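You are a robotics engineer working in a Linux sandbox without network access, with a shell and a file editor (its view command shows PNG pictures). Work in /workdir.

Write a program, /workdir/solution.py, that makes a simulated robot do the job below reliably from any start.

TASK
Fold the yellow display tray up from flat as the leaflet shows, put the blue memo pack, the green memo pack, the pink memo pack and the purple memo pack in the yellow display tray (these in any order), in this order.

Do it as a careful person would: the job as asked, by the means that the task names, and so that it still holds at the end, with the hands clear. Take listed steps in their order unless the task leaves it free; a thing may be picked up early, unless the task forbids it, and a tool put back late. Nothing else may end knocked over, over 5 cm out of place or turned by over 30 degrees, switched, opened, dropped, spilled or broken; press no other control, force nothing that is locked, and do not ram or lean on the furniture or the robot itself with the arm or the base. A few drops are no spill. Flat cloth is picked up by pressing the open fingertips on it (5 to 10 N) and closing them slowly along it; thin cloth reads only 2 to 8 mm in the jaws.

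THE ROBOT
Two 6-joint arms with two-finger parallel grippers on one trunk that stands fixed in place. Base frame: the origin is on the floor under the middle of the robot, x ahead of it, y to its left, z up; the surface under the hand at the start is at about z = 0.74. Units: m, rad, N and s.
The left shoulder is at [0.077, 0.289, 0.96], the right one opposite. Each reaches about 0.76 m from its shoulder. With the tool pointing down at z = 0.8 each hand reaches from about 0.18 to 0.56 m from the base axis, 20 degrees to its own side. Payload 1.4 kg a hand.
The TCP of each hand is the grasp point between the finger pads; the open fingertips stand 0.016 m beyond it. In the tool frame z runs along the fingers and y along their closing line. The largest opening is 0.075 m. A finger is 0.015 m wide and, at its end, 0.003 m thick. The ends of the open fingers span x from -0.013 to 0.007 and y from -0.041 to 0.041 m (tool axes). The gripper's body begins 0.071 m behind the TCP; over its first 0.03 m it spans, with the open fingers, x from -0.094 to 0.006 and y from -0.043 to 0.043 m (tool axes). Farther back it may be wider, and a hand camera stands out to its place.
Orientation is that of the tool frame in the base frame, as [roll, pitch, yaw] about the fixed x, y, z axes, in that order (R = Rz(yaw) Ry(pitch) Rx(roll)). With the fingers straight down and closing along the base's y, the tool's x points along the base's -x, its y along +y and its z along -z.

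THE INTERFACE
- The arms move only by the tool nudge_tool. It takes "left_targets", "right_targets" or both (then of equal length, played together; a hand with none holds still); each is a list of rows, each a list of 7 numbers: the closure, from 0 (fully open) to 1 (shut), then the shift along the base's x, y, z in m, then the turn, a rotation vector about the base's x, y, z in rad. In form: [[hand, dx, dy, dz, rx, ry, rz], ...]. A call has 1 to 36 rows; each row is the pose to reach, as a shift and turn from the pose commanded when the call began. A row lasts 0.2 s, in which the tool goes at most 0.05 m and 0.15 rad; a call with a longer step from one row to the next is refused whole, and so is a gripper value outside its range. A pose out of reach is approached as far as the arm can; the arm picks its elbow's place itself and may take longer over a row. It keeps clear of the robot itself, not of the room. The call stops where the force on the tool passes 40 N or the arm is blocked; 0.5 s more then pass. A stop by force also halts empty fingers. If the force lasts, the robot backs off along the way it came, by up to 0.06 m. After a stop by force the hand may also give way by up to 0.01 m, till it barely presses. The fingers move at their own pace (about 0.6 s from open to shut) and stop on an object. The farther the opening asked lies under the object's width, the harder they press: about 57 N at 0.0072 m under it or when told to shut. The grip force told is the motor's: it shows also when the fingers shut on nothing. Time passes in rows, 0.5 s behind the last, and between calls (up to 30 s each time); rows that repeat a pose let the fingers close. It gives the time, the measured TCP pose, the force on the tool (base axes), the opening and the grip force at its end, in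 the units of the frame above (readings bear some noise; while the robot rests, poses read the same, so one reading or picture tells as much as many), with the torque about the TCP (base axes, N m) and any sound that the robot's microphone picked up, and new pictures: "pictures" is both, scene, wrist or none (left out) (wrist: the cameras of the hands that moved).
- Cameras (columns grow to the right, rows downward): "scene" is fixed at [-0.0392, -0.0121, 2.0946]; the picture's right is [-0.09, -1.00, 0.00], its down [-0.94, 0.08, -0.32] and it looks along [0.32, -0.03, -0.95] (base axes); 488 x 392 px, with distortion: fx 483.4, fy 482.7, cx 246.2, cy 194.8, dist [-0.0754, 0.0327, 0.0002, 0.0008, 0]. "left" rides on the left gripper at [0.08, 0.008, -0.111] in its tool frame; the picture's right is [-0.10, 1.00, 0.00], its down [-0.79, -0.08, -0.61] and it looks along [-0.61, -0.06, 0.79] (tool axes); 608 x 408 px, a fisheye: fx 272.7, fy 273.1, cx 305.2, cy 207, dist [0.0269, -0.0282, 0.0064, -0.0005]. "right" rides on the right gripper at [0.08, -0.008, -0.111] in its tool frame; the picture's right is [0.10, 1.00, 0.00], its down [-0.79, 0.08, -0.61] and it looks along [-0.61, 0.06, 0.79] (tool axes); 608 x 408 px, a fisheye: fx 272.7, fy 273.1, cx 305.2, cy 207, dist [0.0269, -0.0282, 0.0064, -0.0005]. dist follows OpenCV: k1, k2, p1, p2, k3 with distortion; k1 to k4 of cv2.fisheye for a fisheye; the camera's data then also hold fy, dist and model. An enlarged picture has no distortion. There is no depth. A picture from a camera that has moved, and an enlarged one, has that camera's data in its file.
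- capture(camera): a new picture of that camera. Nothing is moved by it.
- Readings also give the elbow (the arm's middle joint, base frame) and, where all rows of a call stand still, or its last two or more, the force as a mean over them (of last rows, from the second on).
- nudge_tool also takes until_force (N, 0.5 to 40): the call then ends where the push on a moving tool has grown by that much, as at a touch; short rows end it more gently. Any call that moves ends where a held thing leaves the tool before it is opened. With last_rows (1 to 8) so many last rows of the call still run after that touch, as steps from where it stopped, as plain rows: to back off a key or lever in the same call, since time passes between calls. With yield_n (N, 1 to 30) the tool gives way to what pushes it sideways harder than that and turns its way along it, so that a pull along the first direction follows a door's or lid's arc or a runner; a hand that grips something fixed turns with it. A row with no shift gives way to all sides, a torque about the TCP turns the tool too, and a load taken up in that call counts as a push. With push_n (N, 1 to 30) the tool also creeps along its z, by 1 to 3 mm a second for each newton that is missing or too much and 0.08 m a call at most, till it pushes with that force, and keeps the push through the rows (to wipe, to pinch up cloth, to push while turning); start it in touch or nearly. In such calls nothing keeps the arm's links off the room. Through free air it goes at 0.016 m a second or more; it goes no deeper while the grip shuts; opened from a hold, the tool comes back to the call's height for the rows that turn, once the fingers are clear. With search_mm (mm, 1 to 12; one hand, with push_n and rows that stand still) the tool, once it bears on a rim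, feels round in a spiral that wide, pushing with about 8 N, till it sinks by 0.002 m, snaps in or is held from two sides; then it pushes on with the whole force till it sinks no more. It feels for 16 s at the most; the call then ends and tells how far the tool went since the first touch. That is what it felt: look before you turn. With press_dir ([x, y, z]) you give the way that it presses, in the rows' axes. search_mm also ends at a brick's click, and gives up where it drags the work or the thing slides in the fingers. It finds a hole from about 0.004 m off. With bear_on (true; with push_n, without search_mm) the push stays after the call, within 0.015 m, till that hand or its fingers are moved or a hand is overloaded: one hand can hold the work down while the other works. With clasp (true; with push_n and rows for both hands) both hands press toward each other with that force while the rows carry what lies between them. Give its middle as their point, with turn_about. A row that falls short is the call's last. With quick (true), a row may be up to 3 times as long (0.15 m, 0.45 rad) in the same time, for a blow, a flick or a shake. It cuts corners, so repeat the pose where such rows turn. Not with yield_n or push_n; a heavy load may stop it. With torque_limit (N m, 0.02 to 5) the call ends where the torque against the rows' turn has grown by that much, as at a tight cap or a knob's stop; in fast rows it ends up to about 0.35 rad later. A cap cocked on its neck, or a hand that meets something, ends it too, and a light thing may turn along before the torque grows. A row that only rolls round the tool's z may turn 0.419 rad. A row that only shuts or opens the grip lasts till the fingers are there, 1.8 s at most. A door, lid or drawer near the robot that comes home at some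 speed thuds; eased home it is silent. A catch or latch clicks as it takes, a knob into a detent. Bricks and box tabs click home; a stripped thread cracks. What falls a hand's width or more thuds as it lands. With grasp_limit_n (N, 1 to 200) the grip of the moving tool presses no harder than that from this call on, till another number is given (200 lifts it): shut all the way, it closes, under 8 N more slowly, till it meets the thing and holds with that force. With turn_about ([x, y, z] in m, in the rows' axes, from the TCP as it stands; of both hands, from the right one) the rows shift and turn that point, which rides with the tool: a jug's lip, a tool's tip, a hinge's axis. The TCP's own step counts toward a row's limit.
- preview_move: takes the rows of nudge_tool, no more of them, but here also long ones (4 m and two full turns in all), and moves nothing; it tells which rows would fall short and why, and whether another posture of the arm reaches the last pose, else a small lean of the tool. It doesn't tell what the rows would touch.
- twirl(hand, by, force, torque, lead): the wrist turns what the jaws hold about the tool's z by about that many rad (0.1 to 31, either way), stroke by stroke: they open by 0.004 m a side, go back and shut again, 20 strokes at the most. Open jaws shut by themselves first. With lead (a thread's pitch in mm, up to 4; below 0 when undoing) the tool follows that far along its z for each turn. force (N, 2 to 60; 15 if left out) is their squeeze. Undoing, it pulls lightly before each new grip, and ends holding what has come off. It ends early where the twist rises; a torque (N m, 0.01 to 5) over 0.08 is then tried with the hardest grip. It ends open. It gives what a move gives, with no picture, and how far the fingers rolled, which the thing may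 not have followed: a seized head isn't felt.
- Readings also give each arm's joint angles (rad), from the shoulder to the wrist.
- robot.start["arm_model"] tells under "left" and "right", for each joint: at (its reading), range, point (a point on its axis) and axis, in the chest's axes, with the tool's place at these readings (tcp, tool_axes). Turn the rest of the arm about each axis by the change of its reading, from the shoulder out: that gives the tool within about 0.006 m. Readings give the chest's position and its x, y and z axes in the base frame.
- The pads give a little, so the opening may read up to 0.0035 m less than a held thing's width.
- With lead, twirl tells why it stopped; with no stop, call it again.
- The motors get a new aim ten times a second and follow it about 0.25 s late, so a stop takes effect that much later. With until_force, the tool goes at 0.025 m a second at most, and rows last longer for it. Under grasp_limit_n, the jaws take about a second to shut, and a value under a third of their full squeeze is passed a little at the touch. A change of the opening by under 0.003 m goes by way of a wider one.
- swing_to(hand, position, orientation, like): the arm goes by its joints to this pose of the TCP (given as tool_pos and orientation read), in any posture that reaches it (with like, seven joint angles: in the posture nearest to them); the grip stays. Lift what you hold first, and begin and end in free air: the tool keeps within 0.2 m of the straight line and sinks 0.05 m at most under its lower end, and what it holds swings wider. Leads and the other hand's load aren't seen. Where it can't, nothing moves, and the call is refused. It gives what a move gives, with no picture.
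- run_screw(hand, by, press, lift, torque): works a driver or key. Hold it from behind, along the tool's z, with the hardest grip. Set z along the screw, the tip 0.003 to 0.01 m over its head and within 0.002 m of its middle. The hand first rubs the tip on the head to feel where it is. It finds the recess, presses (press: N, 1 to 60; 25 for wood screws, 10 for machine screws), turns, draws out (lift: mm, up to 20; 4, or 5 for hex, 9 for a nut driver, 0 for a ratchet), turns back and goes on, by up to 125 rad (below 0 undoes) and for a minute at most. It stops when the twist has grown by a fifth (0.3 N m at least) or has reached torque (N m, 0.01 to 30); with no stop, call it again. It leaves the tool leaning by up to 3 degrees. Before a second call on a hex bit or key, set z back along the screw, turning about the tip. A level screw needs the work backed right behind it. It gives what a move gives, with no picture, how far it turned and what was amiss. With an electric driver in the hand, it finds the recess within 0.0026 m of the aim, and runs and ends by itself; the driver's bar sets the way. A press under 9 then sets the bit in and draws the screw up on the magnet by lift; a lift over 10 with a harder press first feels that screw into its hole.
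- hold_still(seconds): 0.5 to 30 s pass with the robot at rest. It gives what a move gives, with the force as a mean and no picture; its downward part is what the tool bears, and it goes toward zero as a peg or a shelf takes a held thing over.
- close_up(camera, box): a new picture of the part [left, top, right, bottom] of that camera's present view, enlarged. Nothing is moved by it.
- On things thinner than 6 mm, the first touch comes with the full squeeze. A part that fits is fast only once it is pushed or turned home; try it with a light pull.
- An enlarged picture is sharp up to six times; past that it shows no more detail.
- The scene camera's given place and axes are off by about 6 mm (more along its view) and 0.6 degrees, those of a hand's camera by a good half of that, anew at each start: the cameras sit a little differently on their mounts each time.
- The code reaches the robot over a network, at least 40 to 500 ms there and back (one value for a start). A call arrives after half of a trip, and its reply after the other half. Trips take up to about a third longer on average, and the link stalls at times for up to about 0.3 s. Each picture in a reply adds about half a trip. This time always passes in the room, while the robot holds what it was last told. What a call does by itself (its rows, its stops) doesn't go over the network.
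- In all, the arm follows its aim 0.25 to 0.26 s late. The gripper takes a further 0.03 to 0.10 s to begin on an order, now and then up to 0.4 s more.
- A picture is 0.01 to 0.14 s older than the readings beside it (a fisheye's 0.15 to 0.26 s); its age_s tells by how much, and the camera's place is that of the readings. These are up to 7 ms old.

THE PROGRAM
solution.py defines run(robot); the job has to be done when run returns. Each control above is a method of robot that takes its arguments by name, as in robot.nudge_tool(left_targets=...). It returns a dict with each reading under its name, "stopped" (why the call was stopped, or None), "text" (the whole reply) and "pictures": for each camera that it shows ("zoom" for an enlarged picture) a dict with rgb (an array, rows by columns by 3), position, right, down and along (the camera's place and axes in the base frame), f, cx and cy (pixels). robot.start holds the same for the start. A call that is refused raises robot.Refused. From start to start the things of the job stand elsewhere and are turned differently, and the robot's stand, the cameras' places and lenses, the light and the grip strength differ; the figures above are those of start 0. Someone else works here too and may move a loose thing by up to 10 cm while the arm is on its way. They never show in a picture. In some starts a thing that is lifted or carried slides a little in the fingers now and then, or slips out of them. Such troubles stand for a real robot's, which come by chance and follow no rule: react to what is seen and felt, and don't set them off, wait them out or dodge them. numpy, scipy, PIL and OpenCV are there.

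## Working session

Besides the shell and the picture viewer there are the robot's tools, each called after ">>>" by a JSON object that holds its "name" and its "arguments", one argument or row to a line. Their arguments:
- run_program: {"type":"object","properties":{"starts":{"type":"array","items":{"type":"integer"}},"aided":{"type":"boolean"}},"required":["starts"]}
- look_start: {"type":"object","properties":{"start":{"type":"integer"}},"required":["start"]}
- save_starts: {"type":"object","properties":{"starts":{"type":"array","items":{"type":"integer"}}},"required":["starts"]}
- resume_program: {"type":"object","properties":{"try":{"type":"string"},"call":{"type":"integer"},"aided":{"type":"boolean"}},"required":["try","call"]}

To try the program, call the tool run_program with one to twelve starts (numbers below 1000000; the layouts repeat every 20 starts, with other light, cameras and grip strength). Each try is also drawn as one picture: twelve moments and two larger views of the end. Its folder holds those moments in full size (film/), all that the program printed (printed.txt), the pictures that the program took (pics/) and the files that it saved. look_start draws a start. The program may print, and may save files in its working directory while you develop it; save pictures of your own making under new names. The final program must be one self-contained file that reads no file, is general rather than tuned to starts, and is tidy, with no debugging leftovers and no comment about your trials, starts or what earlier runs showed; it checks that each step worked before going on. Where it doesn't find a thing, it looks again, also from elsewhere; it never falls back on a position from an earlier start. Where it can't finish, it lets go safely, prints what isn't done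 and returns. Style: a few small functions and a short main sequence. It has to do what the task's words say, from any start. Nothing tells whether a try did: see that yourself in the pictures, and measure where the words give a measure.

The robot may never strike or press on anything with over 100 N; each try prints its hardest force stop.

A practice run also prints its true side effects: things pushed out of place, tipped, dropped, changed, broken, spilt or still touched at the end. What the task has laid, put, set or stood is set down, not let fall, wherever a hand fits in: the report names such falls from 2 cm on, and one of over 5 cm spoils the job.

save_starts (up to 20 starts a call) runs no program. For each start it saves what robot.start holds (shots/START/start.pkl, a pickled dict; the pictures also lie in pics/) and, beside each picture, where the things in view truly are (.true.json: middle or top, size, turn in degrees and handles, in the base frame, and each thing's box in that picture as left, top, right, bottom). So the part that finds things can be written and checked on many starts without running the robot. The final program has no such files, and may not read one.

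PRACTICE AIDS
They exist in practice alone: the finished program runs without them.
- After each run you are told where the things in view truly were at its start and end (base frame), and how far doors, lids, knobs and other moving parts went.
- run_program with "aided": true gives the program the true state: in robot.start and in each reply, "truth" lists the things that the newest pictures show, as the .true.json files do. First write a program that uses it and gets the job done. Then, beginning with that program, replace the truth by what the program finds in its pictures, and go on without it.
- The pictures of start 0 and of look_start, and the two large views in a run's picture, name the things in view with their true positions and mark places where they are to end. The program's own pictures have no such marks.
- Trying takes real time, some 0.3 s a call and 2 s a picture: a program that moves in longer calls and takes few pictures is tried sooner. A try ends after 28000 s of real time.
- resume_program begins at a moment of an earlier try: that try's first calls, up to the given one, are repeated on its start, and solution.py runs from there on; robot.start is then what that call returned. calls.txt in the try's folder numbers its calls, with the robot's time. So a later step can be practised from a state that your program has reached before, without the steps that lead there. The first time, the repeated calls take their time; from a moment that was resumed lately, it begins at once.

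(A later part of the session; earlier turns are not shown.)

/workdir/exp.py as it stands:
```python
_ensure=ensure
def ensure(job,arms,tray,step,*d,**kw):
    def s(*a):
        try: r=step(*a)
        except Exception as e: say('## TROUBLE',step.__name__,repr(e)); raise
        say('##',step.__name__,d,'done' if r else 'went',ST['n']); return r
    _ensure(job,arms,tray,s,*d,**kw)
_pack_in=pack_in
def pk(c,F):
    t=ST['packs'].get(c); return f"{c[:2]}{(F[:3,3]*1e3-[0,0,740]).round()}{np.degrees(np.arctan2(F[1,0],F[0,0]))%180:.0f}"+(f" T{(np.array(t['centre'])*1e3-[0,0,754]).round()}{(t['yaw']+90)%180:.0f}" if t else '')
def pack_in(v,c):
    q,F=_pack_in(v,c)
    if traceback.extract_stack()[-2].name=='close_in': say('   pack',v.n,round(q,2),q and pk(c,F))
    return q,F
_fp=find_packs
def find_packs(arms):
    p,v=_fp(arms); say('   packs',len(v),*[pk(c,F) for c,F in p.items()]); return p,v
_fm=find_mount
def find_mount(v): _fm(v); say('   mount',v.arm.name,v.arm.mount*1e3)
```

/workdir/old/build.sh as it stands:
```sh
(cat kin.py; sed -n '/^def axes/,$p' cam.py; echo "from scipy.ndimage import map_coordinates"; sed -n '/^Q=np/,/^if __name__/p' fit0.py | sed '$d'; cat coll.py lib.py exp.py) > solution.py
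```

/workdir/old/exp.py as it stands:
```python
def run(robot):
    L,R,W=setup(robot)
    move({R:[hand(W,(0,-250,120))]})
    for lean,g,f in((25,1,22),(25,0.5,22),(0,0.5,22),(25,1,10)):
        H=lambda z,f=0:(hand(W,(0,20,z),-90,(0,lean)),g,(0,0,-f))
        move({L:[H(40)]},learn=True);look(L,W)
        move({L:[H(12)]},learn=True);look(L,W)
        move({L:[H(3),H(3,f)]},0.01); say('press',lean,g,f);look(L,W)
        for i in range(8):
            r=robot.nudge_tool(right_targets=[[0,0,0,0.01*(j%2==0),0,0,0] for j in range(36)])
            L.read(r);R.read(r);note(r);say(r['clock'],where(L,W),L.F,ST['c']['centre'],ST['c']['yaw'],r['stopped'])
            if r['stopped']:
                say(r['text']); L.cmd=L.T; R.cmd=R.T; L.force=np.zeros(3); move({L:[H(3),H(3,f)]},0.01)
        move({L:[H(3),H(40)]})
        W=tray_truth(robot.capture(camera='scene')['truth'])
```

```bash
cd /workdir && cp -r src old/src066 && sh build.sh final && wc solution.py && awk 'length>120{print FILENAME": "FNR": "length}' solution.py && cat build.sh && sed -n 1,420p solution.py
```

```text
 1155  6996 54113 solution.py
# sh build.sh | final | RUN CALL (embeds the program state of that moment for resume_program)
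if [ "$1" = final ]; then cat src/*.py > solution.py; else (cat src/*.py dev.py exp.py; [ -n "$1" ] && cat try.py; echo 'run=devrun(run)'
if [ -n "$1" ]; then python3 -c "
import pickle,glob
S=pickle.load(open(sorted(glob.glob('runs/$1*'))[0]+'/states.pkl','rb')); print('RESUME=',($2,S[max(n for n in S if n<=$2)]))"; else echo 'RESUME=(0,None)'; fi) > solution.py; fi
"""Folds the display tray up from its flat blank and puts the four memo packs in it.

Tray axes: u runs from the front wall to the back wall, v to the left, z up from the table.
Places on the tray are given in mm and degrees, everything else in m and rad.
"""
import re
from collections import namedtuple
from contextlib import suppress

import cv2
import numpy as np
from scipy.ndimage import label, map_coordinates
from scipy.spatial.transform import Rotation

TABLE = 0.74
DOWN = np.diag([-1.0, 1.0, -1.0])
UP = np.array([0.0, 0.0, 1.0])
FRONT, BACK, RIGHT, LEFT = -1, 1, -1, 1


class Trouble(Exception):
    """A step did not go as planned."""


def expect(condition, complaint):
    if not condition:
        raise Trouble(complaint)


# ---------------------------------------------------------------- geometry

def mm(*values):
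    return np.array(values, float) / 1000


def rot(vector):
    return cv2.Rodrigues(np.array(vector, float))[0]


def pose(position, axes=np.eye(3)):
    frame = np.eye(4)
    frame[:3, :3], frame[:3, 3] = axes, position
    return frame


def on_table(x, y, turn):
    return pose([x, y, TABLE], rot(UP * turn))


BASE = on_table(0, 0, 0)


def about(point, vector):
    """The turn by a rotation vector about a point."""
    axes = rot(vector)
    return pose(point - axes @ point, axes)


def apply(frame, points):
    return points @ frame[:3, :3].T + frame[:3, 3]


def change(a, b):
    """Shift and rotation vector that lead from frame a to frame b."""
    return np.r_[b[:3, 3] - a[:3, 3], Rotation.from_matrix(b[:3, :3] @ a[:3, :3].T).as_rotvec()]


def between(a, b, share):
    step = change(a, b) * share
    return pose(a[:3, 3] + step[:3], rot(step[3:]) @ a[:3, :3])


def strides(a, b, shift, turn):
    """How many steps of this size lie between two frames."""
    step = change(a, b)
    return max(np.linalg.norm(step[:3]) / shift, np.linalg.norm(step[3:]) / turn)


def unit(vectors):
    return vectors / (np.linalg.norm(vectors, axis=-1, keepdims=True) + 1e-12)


def cos_sin(degrees):
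    return np.cos(np.radians(degrees)), np.sin(np.radians(degrees))


def square_axes(columns):
    left, _, right = np.linalg.svd(np.array(columns, float).T)
    return left @ right


def camera_frame(picture):
    return pose(picture['position'], square_axes([picture[name] for name in ('right', 'down', 'along')]))


# ---------------------------------------------------------------- moving the soft arms

JOINTS = [0, 1, 3, 4, 5, 6]
STIFFNESS = np.array([80, 80, 80, 10, 10, 10.0])
WIDEST = 75
TIP = 16

Key = namedtuple('Key', 'frame opening force')


class Arm:
    """One arm: its kinematics, its readings and what it was last told."""

    def __init__(self, robot, side):
        self.robot, self.side, self.name = robot, side, 'left' if side == LEFT else 'right'
        model, chest = robot.start['arm_model'][self.name], np.array(robot.start['chest position'])
        self.rest, self.limits = np.array(model['at'])[JOINTS], np.array(model['range'])[JOINTS]
        self.points, self.axes = np.array(model['point'])[JOINTS] + chest, unit(np.array(model['axis'])[JOINTS])
        self.tool = pose(model['tcp'] + chest, square_axes(model['tool_axes']))
        self.offset = np.zeros(6)        # true joint angles less the read ones
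        self.overhead_offset = np.zeros(6)
        self.way = np.zeros(6)           # which way each joint last turned
        self.mount = np.zeros(3)         # true place of the camera less the given one, in tool axes
        self.droop = np.zeros(6)         # by how much the joints settle short of their aim
        self.other = None                # the other arm
        self.hold = self.source = None   # the keys with which it holds the tray and with which it took a pack
        self.clicks = 0                  # how many the robot has heard since this hand began to roll a flap
        self.read(robot.start)
        self.key = self.commanded = Key(self.reading, self.width, np.zeros(3))
        self.camera = np.linalg.inv(self.reading) @ camera_frame(robot.start['pictures'][self.name])

    def read(self, reply):
        axes = Rotation.from_euler('xyz', reply[self.name + '_orientation']).as_matrix()
        self.reading = pose(reply[self.name + '_tool_pos'], axes)
        self.joints = self.inverse(self.reading, np.array(reply[self.name + '_joint angles'])[JOINTS])[0]
        self.width = reply[self.name + '_grip_width'] * 1000
        self.clicks += reply.get('text', '').count('click')

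    def forward(self, joints):
        """Tool frame and Jacobian at these joint angles."""
        frame, points, axes = np.eye(4), [], []
        for point, axis, angle in zip(self.points, self.axes, joints - self.rest):
            points.append(apply(frame, point))
            axes.append(frame[:3, :3] @ axis)
            frame = frame @ about(point, axis * angle)
        frame = frame @ self.tool
        return frame, np.hstack([np.cross(axes, frame[:3, 3] - points), axes]).T

    def inverse(self, goal, joints):
        """Joint angles for a tool frame, and whether they reach it."""
        for _ in range(40):
            frame, jacobian = self.forward(joints)
            error = change(frame, goal)
            if np.abs(error).max() < 1e-5:
                return joints, True
            step = np.linalg.solve(jacobian.T @ jacobian + 1e-6 * np.eye(6), jacobian.T @ error)
            joints = np.clip(joints + step * min(1, 0.4 / np.abs(step).max()), *self.limits.T)
        return joints, False

    def frame(self):
        """Where the tool truly is."""
        return self.forward(self.joints + self.offset)[0]

    def commands(self, keys):
        """What to command so that the tool, despite friction and softness, follows the keys."""
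        joints = last = self.joints + self.offset
        for key in keys:
            joints = self.inverse(key.frame, joints)[0]
            frame, jacobian = self.forward(joints)
            expect(strides(frame, key.frame, 0.02, 0.2) < 1, 'a pose is out of reach')
            moving = np.abs(joints - last) > 0.0015
            self.way, last = np.where(moving, np.sign(joints - last), self.way), np.where(moving, joints, last)
            stretch = np.linalg.norm((apply(frame, mm(-44, 0, -220)) - self.points[0])[:2])
            lead = self.way * mm(7, 2 + 62 * stretch, 17, 18, 21, 14) + key.force @ jacobian[:3] / STIFFNESS
            aim = np.clip(joints - self.offset + self.droop + lead, *(self.limits + [0.01, -0.01]).T)
            yield Key(self.forward(aim)[0], key.opening, np.zeros(3))

    def at(self, frame, place, yaw=0, lean=(0, 0), opening=0, force=(0, 0, 0), pad=0):
        """The key that puts the fingertips at a place in a frame.

        All is told as for the right hand and mirrored for the left one. lean tips the hand's body toward +u and
        +v; pad (1 or -1) means the tip of the finger on that side of the tool's y instead of the middle.
        """
        flip = np.array([1, -self.side, 1])
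        axes = rot(np.radians([self.side * lean[1], lean[0], 0])) @ rot(UP * np.radians(-self.side * yaw)) @ DOWN
        tool = pose(mm(*place) * flip - axes @ (mm(2, pad * opening / 2, TIP) * flip), axes)
        return Key(frame @ tool, opening, frame[:3, :3] @ (force * flip))


def fill_in(plans, step, turn):
    """Short, equally many steps from each arm's first key through its other ones."""
    paths = {arm: keys[:1] for arm, keys in plans.items()}
    for keys in list(zip(*plans.values()))[1:]:
        pairs = [(paths[arm][-1], key) for arm, key in zip(plans, keys)]
        count = 1 + int(max(max(strides(a.frame, b.frame, step / 1000, turn), np.linalg.norm(b.force - a.force) / 3,
                                abs(b.opening - a.opening) / 2 / step) for a, b in pairs))
        for path, (a, b) in zip(paths.values(), pairs):
            path += [Key(between(a.frame, b.frame, s), a.opening + (b.opening - a.opening) * s,
                         a.force + (b.force - a.force) * s) for s in np.arange(1, count + 1) / count]
    return {arm: path[1:] for arm, path in paths.items()}


def move(plans, step=25, squeeze=None):
    """Takes one or both arms through their keys, step mm a row: 15 or more in free air. squeeze limits the grip."""
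    paths = fill_in({arm: [arm.key] + keys + keys[-1:] * 2 for arm, keys in plans.items()}, step, 0.09)
    aims, jolts = {arm: list(arm.commands(path)) for arm, path in paths.items()}, 0
    while all(aims.values()):
        aims, jolted = play(aims, squeeze)
        jolts += bool(jolted)
        expect(jolts < 3 and (step < 15 or jolted not in plans), 'a hand ran into something')
    for arm in plans:
        arm.key = plans[arm][-1]
        if step >= 15:
            miss = arm.inverse(arm.key.frame, arm.joints)[0] - arm.joints - arm.offset
            arm.droop = arm.droop + 0.25 * miss.clip(-0.04, 0.04)


def play(aims, squeeze):
    """Sends as many aims as one call takes. Gives back the rest, and the arm that a jolt has stopped, if any."""
    aims = fill_in({arm: [arm.commanded] + keys for arm, keys in aims.items()}, 48, 0.125)
    call = {'grasp_limit_n': squeeze} if squeeze else {}
    for arm, keys in aims.items():
        call[arm.name + '_targets'] = [[float(np.clip(1 - key.opening / WIDEST, 0, 1))]
                                       + change(arm.commanded.frame, key.frame).tolist() for key in keys[:36]]
    reply = arm.robot.nudge_tool(**call)
    arm.read(reply)
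    arm.other.read(reply)
    if reply['stopped']:
        aims.setdefault(arm.other, [arm.other.commanded] * len(keys))
    halt = re.search(r'(?:stopped in|the arm can:) row (\d+)', reply['text'])
    played = max(int(halt[1]), 1) if halt else len(keys[:36])
    for arm, keys in aims.items():
        astray = reply['stopped'] or f'{arm.name} hand out of reach' in reply['text']
        arm.commanded = keys[played - 1]._replace(frame=arm.reading) if astray else keys[played - 1]
    if 'left the tool' in reply['text']:
        expect(not any(arm.source and arm.width < 45 for arm in aims), 'the pack slipped out')
    if 'left the tool' in reply['text'] or not (halt or reply['stopped']):
        return {arm: keys[played:] for arm, keys in aims.items()}, None
    jolted = [arm for arm in aims if f'{arm.name} hand): the force' in reply['text']]
    expect(jolted, reply['stopped'] or 'a pose was out of reach')
    return {arm: keys[max(played - 2, 0):] for arm, keys in aims.items()}, jolted[0]


def grip(arm, opening, squeeze=200):
    """Opens or shuts the fingers where the hand is and tells the width between them."""
    arm.key = arm.key._replace(opening=opening)
    move({arm: [arm.key] * 5}, squeeze=squeeze)
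    return arm.width


# ---------------------------------------------------------------- pictures

class View:
    """A new picture from an arm's camera."""

    def __init__(self, arm):
        self.arm, self.lens = arm, arm.robot.capture(camera=arm.name)['pictures'][arm.name]
        arm.joints = arm.inverse(camera_frame(self.lens) @ np.linalg.inv(arm.camera), arm.joints)[0]
        self.joints, self.in_tool = arm.joints, pose(arm.mount) @ arm.camera
        self.rgb = np.asarray(self.lens['rgb'], np.float32)

    def camera(self, offset=None):
        return self.arm.forward(self.joints + (self.arm.offset if offset is None else offset))[0] @ self.in_tool

    def pixels(self, points, camera=None):
        """Where points of the base frame appear through the fisheye lens."""
        local = apply(np.linalg.inv(self.camera() if camera is None else camera), points)
        angle = np.arctan2(np.linalg.norm(local[..., :2], axis=-1), local[..., 2])
        radius = angle * np.polyval(np.r_[self.lens['dist'][::-1], 1], np.minimum(angle, 1.6) ** 2)
        focal, middle = [self.lens['f'], self.lens['fy']], [self.lens['cx'], self.lens['cy']]
        return unit(local[..., :2]) * radius[..., None] * focal + middle

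    def spot(self, pixel, height):
        """The point at a height over the table that appears at this pixel."""
        bearing, camera = (pixel - [self.lens['cx'], self.lens['cy']]) / self.lens['f'], self.camera()
        ray = camera[:3, :3] @ rot([-bearing[1], bearing[0], 0]) @ UP
        return camera[:3, 3] + ray * (TABLE + height - camera[2, 3]) / min(ray[2], -0.01)

    def colours(self, pixels):
        """Red, green and blue at these pixels; black outside the picture."""
        return [map_coordinates(self.rgb[..., c], [pixels[..., 1], pixels[..., 0]], order=1) for c in range(3)]


def is_card(red, green, blue):
    return (red - blue > 0.35 * (red + blue + 20)) & (red > green) & (green > 0.55 * red)


def is_table(red, green, blue):
    return green - red > 0.08 * (green + red + 10)


def is_ground(red, green, blue):
    """Table, floor or paper: what shows behind the tray, unlike the dark hands in front of it."""
    return is_table(red, green, blue) | (red + blue > 160) & (blue > 0.7 * red)


def filled(shape, outlines):
    """A mask of the pixels within any of the outlines."""
    mask = np.zeros(shape[:2], np.uint8)
    for outline in outlines:
        cv2.fillPoly(mask, [(outline * 16).round().astype(np.int32)], 1, shift=4)
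    return mask


def total(weights, outlines):
    mask = filled(weights.shape, outlines)
    return cv2.mean(weights, mask)[0] * cv2.countNonZero(mask)


def climb(score, state, steps):
    """Goes from a state to the nearest peak of score, in ever smaller steps."""
    best = score(state)
    for scale in (1, 1 / 2, 1 / 4, 1 / 8, 1 / 16):
        while True:
            trials = state + np.vstack([np.diag(steps), -np.diag(steps)]) * scale
            scores = [score(trial) for trial in trials]
            if max(scores) <= best:
                break
            state, best = trials[np.argmax(scores)], max(scores)
    return state


def fingertip(view, guess):
    """The pixel of the grey finger's tip near a guess."""
    grid = guess + np.stack(np.meshgrid(np.arange(-25, 25, 0.25), np.arange(-25, 35, 0.25)), -1)
    colours = view.colours(grid)
    grey = np.uint8(~is_card(*colours) & ~is_table(*colours))
    parts = label(cv2.morphologyEx(grey, cv2.MORPH_OPEN, np.ones((9, 9))))[0]
    finger = grid[parts == np.bincount(parts[-1], parts[-1] > 0).argmax()]
    return finger[finger[:, 1] < finger[0, 1] + 3].mean(0)


def find_mount(view):
    """Finds the camera's true place on the hand from where it sees the fingertips."""
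    arm = view.arm
    tips = np.array([mm(4.6, side * (arm.width / 2 + 2), 15) for side in (-1, 1)])
    seen = np.array([fingertip(view, guess) for guess in view.pixels(tips, arm.camera)])

    def misfit(mount):
        return 3 * (view.pixels(tips - mount, arm.camera) - seen).ravel()

    mount = np.zeros(3)
    for _ in range(3):
        mount = robust_step(misfit, mount, np.zeros(3), mm(150, 150, 150), 50)
    if np.abs(misfit(mount)).max() < 3 and np.linalg.norm(mount) < 0.013:
        arm.mount = mount


# ---------------------------------------------------------------- the tray

THICK = 3
WALL_HINGE, WALL_EDGE, EAR_HINGE, END_HINGE = 99, 147.5, 115.5, 118
FLAP = ('outer', 'top', 'inner')

Panel = namedtuple('Panel', 'parent hinge axis outline')


def blank_panels():
    """The panels of the flat blank by name. Each outline ends where its hinge begins."""
    def panel(parent, hinge, outline, signs):
        outline = np.c_[mm(*outline) * signs, np.full(len(outline), THICK / 2000)]
        hinge = np.r_[mm(*hinge) * signs, THICK / 2000]
        return Panel(parent, hinge, unit(np.cross(hinge, UP)), outline)

    def both_halves(half):
        return half + [(-u, v) for u, v in half[::-1]]

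    wall = [(WALL_HINGE, EAR_HINGE), (WALL_EDGE, EAR_HINGE), (WALL_EDGE, -EAR_HINGE), (WALL_HINGE, -EAR_HINGE)]
    ear = [(145, EAR_HINGE), (140.6, 186.5), (130, 210.2), (106.7, 210.2), (102.7, 206.4), (102.7, EAR_HINGE)]
    inner = [(96.4, 174), (93.7, 219.6), (70, 219.6), (68, 223), (38, 223), (36, 219.6)]
    panels = {'floor': panel(None, (0, 0), both_halves([(WALL_HINGE, -END_HINGE), (WALL_HINGE, END_HINGE)]), 1)}
    for a in (-1, 1):
        panels['wall', a] = panel('floor', (WALL_HINGE, 0), wall, (a, 1))
        for b in (-1, 1):
            panels['ear', a, b] = panel(('wall', a), (0, EAR_HINGE), ear, (a, b))
        panels['outer', a] = panel('floor', (0, END_HINGE), both_halves([(101, END_HINGE), (101, 166)]), (1, a))
        panels['top', a] = panel(('outer', a), (0, 166), both_halves([(96.7, 166), (96.7, 174)]), (1, a))
        panels['inner', a] = panel(('top', a), (0, 174), both_halves(inner), (1, a))
    return panels


def usual_shapes():
    """For each wall, ear and end flap, the angles at which it is likely to stand."""
    flaps = [(0, 0, 0), (22, 0, 0), (46, 0, 0), (40, 25, 0), (50, 57, 0), (50, 52, 38), (50, 30, 60), (90, 90, 90)]
    for a in (-1, 1):
        yield [{('wall', a): angle} for angle in (0, 12, 24, 40, 56, 70, 85)]
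        yield from ([{('ear', a, b): angle} for angle in (-15, 0, 20, 45, 83)] for b in (-1, 1))
        yield [{(part, a): angle for part, angle in zip(FLAP, angles)} for angles in flaps]


def rim_points(panel):
    """Points round a panel's outline and the directions that point out of it."""
    corners, points, outward = panel.outline, [], []
    sense = np.sign(np.cross(corners, np.roll(corners, -1, 0))[:, 2].sum())
    for a, b in zip(corners, np.roll(corners, -1, 0)):
        count = max(1, int(np.linalg.norm(b - a) / 0.005))
        points += [a + (b - a) * s for s in (np.arange(count) + 0.5) / count]
        outward += [sense * unit(np.cross(b - a, UP))] * count
    return np.array(points), np.array(outward)


PANELS = blank_panels()
HINGES = list(PANELS)[1:]
SHAPES = list(usual_shapes())
RIM, RIM_OUT = (np.vstack(part) for part in zip(*map(rim_points, PANELS.values())))
RIM_PANEL = np.concatenate([[i] * len(rim_points(panel)[0]) for i, panel in enumerate(PANELS.values())])


def panel_frames(place, angles):
    """For each panel, the frame that takes it from the flat blank to where it is."""
    frames = {'floor': on_table(*place)}
    for name, angle in zip(HINGES, angles):
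        panel = PANELS[name]
        frames[name] = frames[panel.parent] @ about(panel.hinge, panel.axis * np.radians(angle))
    return np.array(list(frames.values()))


def placed(frames, points):
    return np.einsum('nij,nj->ni', frames[:, :3, :3], points) + frames[:, :3, 3]


def by_panel(pixels):
    return np.split(pixels, np.flatnonzero(np.diff(RIM_PANEL)) + 1)
```

```bash
cd /workdir && sed -n 420,800p solution.py
```

```text
def silhouette(view, frames):
    """The rim points that should stand out against the ground: their panels, places, pixels and normals."""
    frames, camera = frames[RIM_PANEL], view.camera()
    sight = np.einsum('nij,ni->nj', frames[:, :3, :3], unit(camera[:3, 3] - placed(frames, RIM)))
    cut_shows = (sight * RIM_OUT).sum(1) > 0.6
    points = RIM + np.outer(np.sign(sight[:, 2]) * np.where(cut_shows, -1, 1), UP) * THICK / 2000
    pixels, out, along = (view.pixels(placed(frames, points + shift / 1000), camera)
                          for shift in (0, RIM_OUT, np.cross(UP, RIM_OUT)))
    normals = unit((along - pixels)[:, ::-1] * [1, -1])
    normals *= np.sign((normals * (out - pixels)).sum(1))[:, None]
    covered = filled(view.rgb.shape, by_panel(pixels))
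    free = map_coordinates(covered, (pixels + 3 * normals).T[::-1], order=0, cval=1) == 0
    free &= np.abs(sight[:, 2]) > 0.1
    return RIM_PANEL[free], points[free], pixels[free], normals[free]


def card_edges(view, pixels, normals, reach):
    """Looks along each normal for the step from card to ground. Tells where it is found, and at which pixel."""
    offsets = np.arange(-reach - 4, reach + 4.1, 0.5)
    colours = view.colours(pixels[:, None] + offsets[:, None] * normals[:, None])
    card, ground, yellow = is_card(*colours), is_ground(*colours), colours[0] - colours[2]
    drop = yellow[:, 6:-10] - yellow[:, 10:-6]
    score = np.where(card[:, 2:-14] & (ground[:, 16:] | ground[:, 12:-4]), drop / (colours[0][:, 2:-14] + 20), 0)
    row, best = np.arange(len(pixels)), (score * (1 - 0.5 * np.abs(offsets[8:-8]) / reach)).argmax(1)
    best = best.clip(1, drop.shape[1] - 2)
    before, peak, after = (drop[row, best + k] for k in (-1, 0, 1))
    fine = np.clip(0.5 * (before - after) / (before - 2 * peak + after - 1e-6), -1, 1)
    return score[row, best] > 0.15, pixels + (offsets[8:-8][best] + fine / 2)[:, None] * normals


def robust_step(misfit, state, prior, spread, scale):
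    """One Gauss-Newton step on misfit(state), deaf to outliers and held to the prior."""
    errors = misfit(state)
    slopes = np.array([(misfit(state + step) - errors) * 1000 for step in np.diag(spread) / 1000]).T
    step = np.zeros(len(state))
    for width in (4, 2, 1, 1, 1):
        weighted = slopes.T / (1 + ((errors + slopes @ step) / scale / width) ** 2) / (1 + scale) ** 2
        step = -np.linalg.solve(weighted @ slopes + np.eye(len(state)), weighted @ errors + (state - prior) / spread)
    return state + step * spread


class Tray:
    """Where the tray lies (x, y, turn) and how far each hinge is folded, in degrees."""

    def __init__(self):
        self.place = np.array([0.35, 0, 0])
        self.home = np.array([0.36, 0, 0])        # where both hands reach all of it
        self.angles = dict.fromkeys(HINGES, 0.0)
        self.locked = set()                       # the ends whose tabs have clicked
        self.laid = {}                            # for each pack in it, whether it was set down there

    def frame(self):
        return on_table(*self.place)

    def local(self, point):
        """Where a point of the base frame is on the tray."""
        return 1000 * apply(np.linalg.inv(self.frame()), point)

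    def shows_in(self, view):
        """Whether the view has card within the tray's outline and none round it."""
        pixels, normals = silhouette(view, panel_frames(self.place, self.angles.values()))[2:]
        wrong = is_table(*view.colours(pixels - 8 * normals)) | is_card(*view.colours(pixels + 8 * normals))
        return wrong.mean() < 0.3

    def find(self, views, folds):
        """Searches for the place and, among the folds, the angles at which the tray covers most card and least else."""
        pictures = [np.moveaxis(view.rgb, 2, 0) for view in views]
        weights = [np.float32(np.select([is_card(*rgb), is_ground(*rgb)], [1, -1], -0.15)) for rgb in pictures]

        def cover(place, angles):
            rim = placed(panel_frames(place, angles.values())[RIM_PANEL], RIM)
            surprise = sum(abs(angles[name] - before[1][name]) for name in HINGES)
            return sum(total(w, by_panel(view.pixels(rim))) for view, w in zip(views, weights)) - 8 * surprise

        def shift():
            self.place = climb(lambda place: cover(place, self.angles), self.place, [0.04, 0.04, 0.16])

        def refold():
            for shapes in folds:
                best = max((self.angles | shape for shape in shapes), key=lambda angles: cover(self.place, angles))
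                if cover(self.place, best) > cover(self.place, self.angles) + 150:
                    self.angles = best

        before, guesses = (self.place, self.angles), []
        for order in ((refold, shift, refold), (shift, refold, shift)):
            self.place, self.angles = before
            for improve in order:
                improve()
            guesses.append((self.place, self.angles))
        self.place, self.angles = max(guesses, key=lambda guess: cover(*guess))
        self.fit(views)
        refold()
        self.choose(views, [{('wall', wall): angle} for wall in (FRONT, BACK) for angle in (20, 50)
                            if folds and self.angles['wall', wall] < angle - 10])

    def choose(self, views, doubts):
        """Fits the tray as it is thought to be, unless it fits clearly better with one of the other angles."""
        def match(doubt):
            self.place, self.angles = place, angles | doubt
            for view, offset in zip(views, offsets):
                view.arm.offset = offset
            self.fit(views)
            return (np.abs(self.fit(views)) < 1).mean() - 0.02 * len(doubt)

        place, angles, offsets = self.place, self.angles, [view.arm.offset for view in views]
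        match(max([{}] + doubts, key=match) if doubts else {})

    def fit(self, views, reaches=(24, 16, 10, 6, 3, 3)):
        """Fits the tray's place, its angles and the arms' offsets to its outline in the views."""
        count = len(HINGES)
        prior = state = np.concatenate([self.place, list(self.angles.values())] + [v.arm.offset for v in views])
        spread = np.r_[0.006, 0.006, 0.03, [4 if abs(angle) > 3 else 0.2 for angle in self.angles.values()],
                       [0.01, 0.01, 0.01, 0.02, 0.02, 0.02] * len(views)]
        for reach in reaches:
            marks = []
            for view in views:
                panels, points, pixels, normals = silhouette(view, panel_frames(self.place, self.angles.values()))
                found, edges = card_edges(view, pixels, normals, reach)
                marks.append((view, panels[found], points[found], edges[found], normals[found]))

            def misfit(state):
                frames, offsets = panel_frames(state[:3], state[3:3 + count]), state[3 + count:].reshape(-1, 6)
                return np.concatenate([
                    ((view.pixels(placed(frames[panels], points), view.camera(offset)) - edges) * normals).sum(1)
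                    for (view, panels, points, edges, normals), offset in zip(marks, offsets)])

            state = robust_step(misfit, state, prior, spread, reach / 6)
            state[3:3 + count] = state[3:3 + count].clip(max=91)
            self.place, self.angles = state[:3], dict(zip(HINGES, state[3:3 + count]))
            for view, offset in zip(views, state[3 + count:].reshape(-1, 6)):
                view.arm.offset = offset
        return misfit(state)


# ---------------------------------------------------------------- folding

def look(arm, tray):
    """Makes sure that the tray is where it was, and finds the hand's true place over it."""
    view = View(arm)
    tray.fit([view])
    expect(tray.shows_in(view), 'the tray is not where it was')


def overhead(arms, shift=0):
    """Views down on the tray, by one hand from the front and by the other from the back."""
    posts = {LEFT: ((315, -170, 170), 60), RIGHT: ((455, -170, 165), 105)}
    move({arm: [above(arm.key), arm.at(on_table(0, shift, 0), *posts[arm.side], (-5, -5))] for arm in arms})
    return [View(arm) for arm in arms]


def survey(arms, tray):
    """Finds how the tray lies and how far it is folded."""
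    for arm in arms:
        arm.offset = arm.overhead_offset
    tray.find(overhead(arms), SHAPES)


def above(key, height=130):
    """The key straight above another one, at this height at least."""
    return Key(pose(UP * max(0, TABLE + height / 1000 - key.frame[2, 3])) @ key.frame, key.opening, np.zeros(3))


def tips(arm, tray):
    """Where the fingertips are on the tray."""
    return tray.local(apply(arm.frame(), mm(0, 0, TIP)))


def work(arm, keys, step, squeeze=None):
    """Moves a hand while the other one, which holds the tray down, pushes against it."""
    hold = arm.other.hold or arm.other.key
    braces = [hold._replace(force=hold.force - key.force.clip(-9, 9) * [0.8, 0.8, key.force[2] > 0]) for key in keys]
    move({arm: keys, arm.other: braces}, step, squeeze)


def let_go(arms):
    """Puts a held pack back, eases off, opens the fingers and lifts the hands, last the one that holds the tray."""
    for arm in arms:
        off_the_robot = pose(mm(12 if arm.frame()[0, 3] < 0.25 else 0, 0, 0))
        arm.key = Key(off_the_robot @ arm.frame(), arm.commanded.opening, np.zeros(3))
    for arm in sorted(arms, key=lambda arm: bool(arm.hold)):
        source, arm.source, arm.hold = arm.source, None, None
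        if source and arm.width > 45:
            move({arm: [above(arm.key), above(source), source._replace(force=-4 * UP)]}, 12)
        opened = Key(arm.key.frame, min(2 * arm.width + 18, WIDEST), np.zeros(3))
        work(arm, [arm.key] * 2 + [opened] * 3 + [above(opened, 100)], 12, 200)


def slide_blank(arms, tray):
    """Presses on both ends of the blank and slides it to its home, pulling harder where a hand lags."""
    def key(arm, place, height, press=0):
        u = np.clip(360 - 1000 * apply(tray.frame(), mm(0, arm.side * 192, 0))[0], -70, 60)
        return arm.at(on_table(*place), (u, -192, height), 60, (-10, -8), 0, (0, 0, -press))

    def pulling(arm, keys):
        lag = (keys[-1].frame - arm.frame())[:3, 3] * [1, 1, 0]
        return [k._replace(force=arm.key.force + unit(lag) * min(4, 300 * np.linalg.norm(lag))) for k in keys]

    move({arm: [key(arm, tray.place, 40)] for arm in arms})
    for arm in arms:
        look(arm, tray)
    move({arm: [key(arm, tray.place, 3), key(arm, tray.place, 3, 10)] for arm in arms}, 8)
    for places in (np.linspace(tray.place, tray.home, 5), [tray.home], [tray.home]):
        move({arm: pulling(arm, [key(arm, place, 3) for place in places]) for arm in arms}, 8)
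    tray.place = tray.home


def hold_floor(arm, tray):
    """Presses the tray's floor on the table."""
    def key(height, press=0):
        return arm.at(tray.frame(), (0, -45, height), 0, (0, -33), 0, (0, 0, -press))

    move({arm: [key(110), key(40)]})
    look(arm, tray)
    move({arm: [key(3), key(3, 20)]}, 10)
    arm.key = arm.hold = arm.key._replace(frame=arm.frame())


def lift_wall(arm, tray, wall):
    """Pinches a flat ear across its width and turns it, and the wall with it, off the table."""
    def key(angle, height=0, opening=58, press=0):
        frame = tray.frame() @ about(PANELS['wall', wall].hinge, PANELS['wall', wall].axis * np.radians(angle))
        return arm.at(frame, (wall * 123.5, -185, height), 90, (0, -5), opening, (0, 0, -press))

    top = 50 if wall == FRONT else 60
    move({arm: [key(0, 100), key(0, 35)]})
    look(arm, tray)
    move({arm: [key(0, 12)]}, 10)
    look(arm, tray)
    move({arm: [key(0, 1), key(0, -2, press=7)]}, 5)
    level = max(-2, tips(arm, tray)[2] - 4)
    move({arm: [key(0, level, opening, 7) for opening in np.arange(54.5, 30, -3.5)]}, 5, 30)
    expect(33 < grip(arm, 0, 30) < 41, 'the ear is not between the fingers')
    move({arm: [key(angle, opening=0) for angle in np.linspace(0, top, 10)]}, 8)
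    expect(arm.width > 30, 'the ear slipped')
    grip(arm, 50)
    move({arm: [key(top - 5, 15, 50), key(20, 50, 50)]}, 12)
    tray.angles['wall', wall] = 0.55 * (top - 12)


def crank(arm, key, angle, stop, push, most):
    """Takes the hand along an arc, key(angle, push), a little at a time, pushing harder where it lags."""
    angles = np.arange(angle - 10, stop + 10)
    arc = np.array([key(a, 0).frame[:3, 3] for a in angles])
    for _ in range(20):
        before, aim = angle, min(angle + 14, stop + 6)
        work(arm, [key(aim, push)], 8)
        angle = angles[np.linalg.norm(arc - arm.frame()[:3, 3], axis=1).argmin()]
        if angle >= stop or push == most and angle < before + 4:
            break
        push = np.clip(push + 0.12 * (aim - angle), 0, most)
    return angle


def bend_wall(arm, tray, wall):
    """Pushes a lifted wall as far over as it goes, since its crease springs back."""
    def key(u, z, push=(0, 0)):
        force = (wall * push[0], 0, push[1])
        return arm.at(tray.frame(), (wall * u, -40, z), 90, (wall * 2, -28), WIDEST, force, -wall)

    def on_edge(angle, push):
        (cos, sin), preload = cos_sin(angle), np.interp(angle, [25, 55, 90], [min(push, 3), -1, 0])
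        overlap = np.interp(angle, [45, 80], [14, 9]) * np.array(cos_sin(max(88, angle)))
        u, z = (WALL_HINGE + 48.5 * cos, 2 + 48.5 * sin) - overlap
        return key(u, z, (-push * sin - preload * cos, push * cos - preload * sin))

    move({arm: [key(156, 75), key(156, 40)]}, 15)
    look(arm, tray)
    start = tray.angles['wall', wall]
    work(arm, [key(154, 7), on_edge(start, 0), on_edge(start, 3)], 7)
    angle = crank(arm, on_edge, start, 132, 6, 10)
    if angle > 125:
        work(arm, [on_edge(150, 16 if start < 60 else 22)] * 8 + [on_edge(150, 0), on_edge(125, 0)], 10)
        tray.angles.update({('ear', wall, end): -12 for end in (RIGHT, LEFT)})
    work(arm, [on_edge(95, 0), key(115, 60), key(115, 100)], 10)
    tray.angles['wall', wall] = 85 if angle > 125 else 56


def hold_wall(arm, tray, wall, lean=0):
    """Grips a wall, upright or leaning out, sets the tray at its home by it and holds it down."""
    def key(u, height, opening, frame=None, press=0):
        frame = tray.frame() if frame is None else frame
        return arm.at(frame, (wall * (u + lean / 4), -62, height), 90, (wall * lean, -24), opening, (0, 0, -press))

    def middle():
        return WALL_HINGE + 33 * cos_sin(tray.angles['wall', wall])[0]

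    move({arm: [key(middle(), 100, 50), key(middle(), 60, 50)]})
    look(arm, tray)
    move({arm: [key(middle(), 14, 50), key(middle(), 14, 20), key(WALL_HINGE, 17, 0)]}, 6, 200)
    expect(grip(arm, 0) > 0.5, 'the wall is not between the fingers')
    move({arm: [key(WALL_HINGE, 18, 0, on_table(*tray.home)), key(WALL_HINGE, 17, 0, on_table(*tray.home), 10)]}, 8)
    arm.hold = arm.key
    tray.place = tray.home + (arm.frame() - arm.key.frame)[:3, 3] * [1, 1, 0]
    tray.angles['wall', wall] = 88 - lean


def fold_ear(arm, tray, wall):
    """Sweeps an ear round its upright hinge and far over."""
    def key(angle, height=24, push=0):
        cos, sin = cos_sin(angle)
        place = (wall * (WALL_HINGE - 55 * sin + 7 * cos), -EAR_HINGE - 55 * cos - 7 * sin, height)
        yaw, force = np.clip(wall * (90 - angle), -55, 90), (-wall * push * cos, push * sin, 0)
        lean = np.interp(angle, [-50, -15], [15, 0]), np.interp(angle, [90, 150], [-8, -22])
        return arm.at(tray.frame(), place, yaw, lean if wall == FRONT else (0, -8), 0, force)

    start = tray.angles['ear', wall, arm.side] - 22
    move({arm: [key(start, 100), key(start, 70)]})
    look(arm, tray)
    move({arm: [key(angle) for angle in np.linspace(start, 150, 12)] + [key(152, push=2)] * 5}, 12)
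    move({arm: [key(125), key(110, 100)]}, 15)
    tray.angles['ear', wall, arm.side] = 82


def raise_flap(arm, tray, wall):
    """Gets a finger under an end flap, while the other hand tips the tray by its wall, and bends the flap up."""
    def key(radius, angle=0, height=0, push=0):
        cos, sin = cos_sin(angle)
        place = (wall * 50, -END_HINGE - radius * cos, radius * sin + height)
        return arm.at(tray.frame(), place, 0, (0, angle / 4 - 42), 40, (0, push * sin, push * cos), -1)

    helper = arm.other
    tipped = Key(pose(UP * 0.03) @ helper.hold.frame, 0, np.zeros(3))
    move({arm: [key(118, height=110), key(118, height=35)]})
    look(arm, tray)
    move({arm: [key(118, height=7)], helper: [tipped]}, 8)
    move({arm: [key(90, height=7), key(88, 14)]}, 6)
    work(arm, [key(max(88, 83 + angle / 9), angle, push=1 + angle / 40) for angle in range(20, 101, 10)], 8)
    work(arm, [key(92, angle) for angle in (80, 60, 40)] + [key(125, 35), key(125, 35, 50)], 12)
    tray.angles['outer', arm.side] = 48


def at_end(arm, tray, inward, z, opening, push=(0, 0), lean=0, pad=0):
    """The key for the middle of an end wall, with the fingers closing across it."""
    return arm.at(tray.frame(), (0, inward - END_HINGE, z), 0, (0, -lean), opening, (0, *push), pad)


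def roll_flap(arm, tray):
    """Pushes a raised flap upright and rolls it over the ears with one fingertip, while the other one backs it."""
    def on_face(angle, push=1, back=0, height=0):
        outer = np.interp(angle, [start, start + 105 - bent[0]], [bent[0], 90])
        top = min(angle - max(bent[2], min(angle - outer, 26) / 2), outer + 98)
        out, z = np.array(cos_sin(np.array([outer, top, angle, angle - 90]))) @ [48, 7, 34, 1.5]
        opening, lean = np.interp(angle, [160, 190, 230], [62, 54, 40]), np.interp(angle, [140, 230], [25, 0])
        cos, sin = cos_sin(min(angle, 180))
        return at_end(arm, tray, -out - back, z + 1.5 + height, opening, (3 * push * sin, 4 * push * cos), lean, 1)

    bent = [tray.angles[part, arm.side] for part in FLAP]
    start, arm.clicks = sum(bent), 0
    move({arm: [above(on_face(start, 0, 25), 140), on_face(start, 0, 25)]}, 15)
    work(arm, [on_face(angle) for angle in np.linspace(start, 225, 14)], 6)
    work(arm, [at_end(arm, tray, 14, 20, 32, (0, -5)), at_end(arm, tray, 10, 16, 24, (0, -4))], 4)
    expect(arm.width < 30, 'the flap did not roll over')


def lock_flap(arm, tray):
    """Squeezes the rolled flap, rocks it in a loose grip till its tabs drop in their slots, and presses them home."""
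    def key(inward, z, opening, press=0, lean=0):
        return at_end(arm, tray, inward, z, opening, (0, -press), lean)

    work(arm, [key(12, 10, 29, 5)] * 4 + [key(4, 9, 0, -2)] * 4, 5, 200)
    expect(5 < arm.width < 12, 'the inner wall did not close')
    tray.angles.update({(part, arm.side): 90 for part in FLAP})
    middle = END_HINGE - abs(tips(arm, tray)[1])
    work(arm, [key(middle, 8, 0, 4, lean) for lean in (0, 0, 0, 0, -2, -4, -6, -6, -4, -2, 0)], 5, 1)
    work(arm, [key(middle, 12, 18), key(middle, 20, 36), key(middle, 66, 36), key(middle, 66, 0)], 8, 200)
    for inward in middle + np.array([4, 0, 7, -4]):
        move({arm: [above(arm.key, 78), key(inward, 62, 0), key(inward, 45, 0)]}, 6)
        if tips(arm, tray)[2] > 48:
            move({arm: [key(inward, 50, 0, 35)] * 4}, 6)
            if arm.clicks and tips(arm, tray)[2] > 42:
                break
    expect(arm.clicks, 'the tabs did not click')
    tray.locked.add(arm.side)


# ---------------------------------------------------------------- the packs

PACK = mm(85, 56, 27)
BAND = 0.015
GRASP, CARRY = 8, 78        # heights of the fingertips
```

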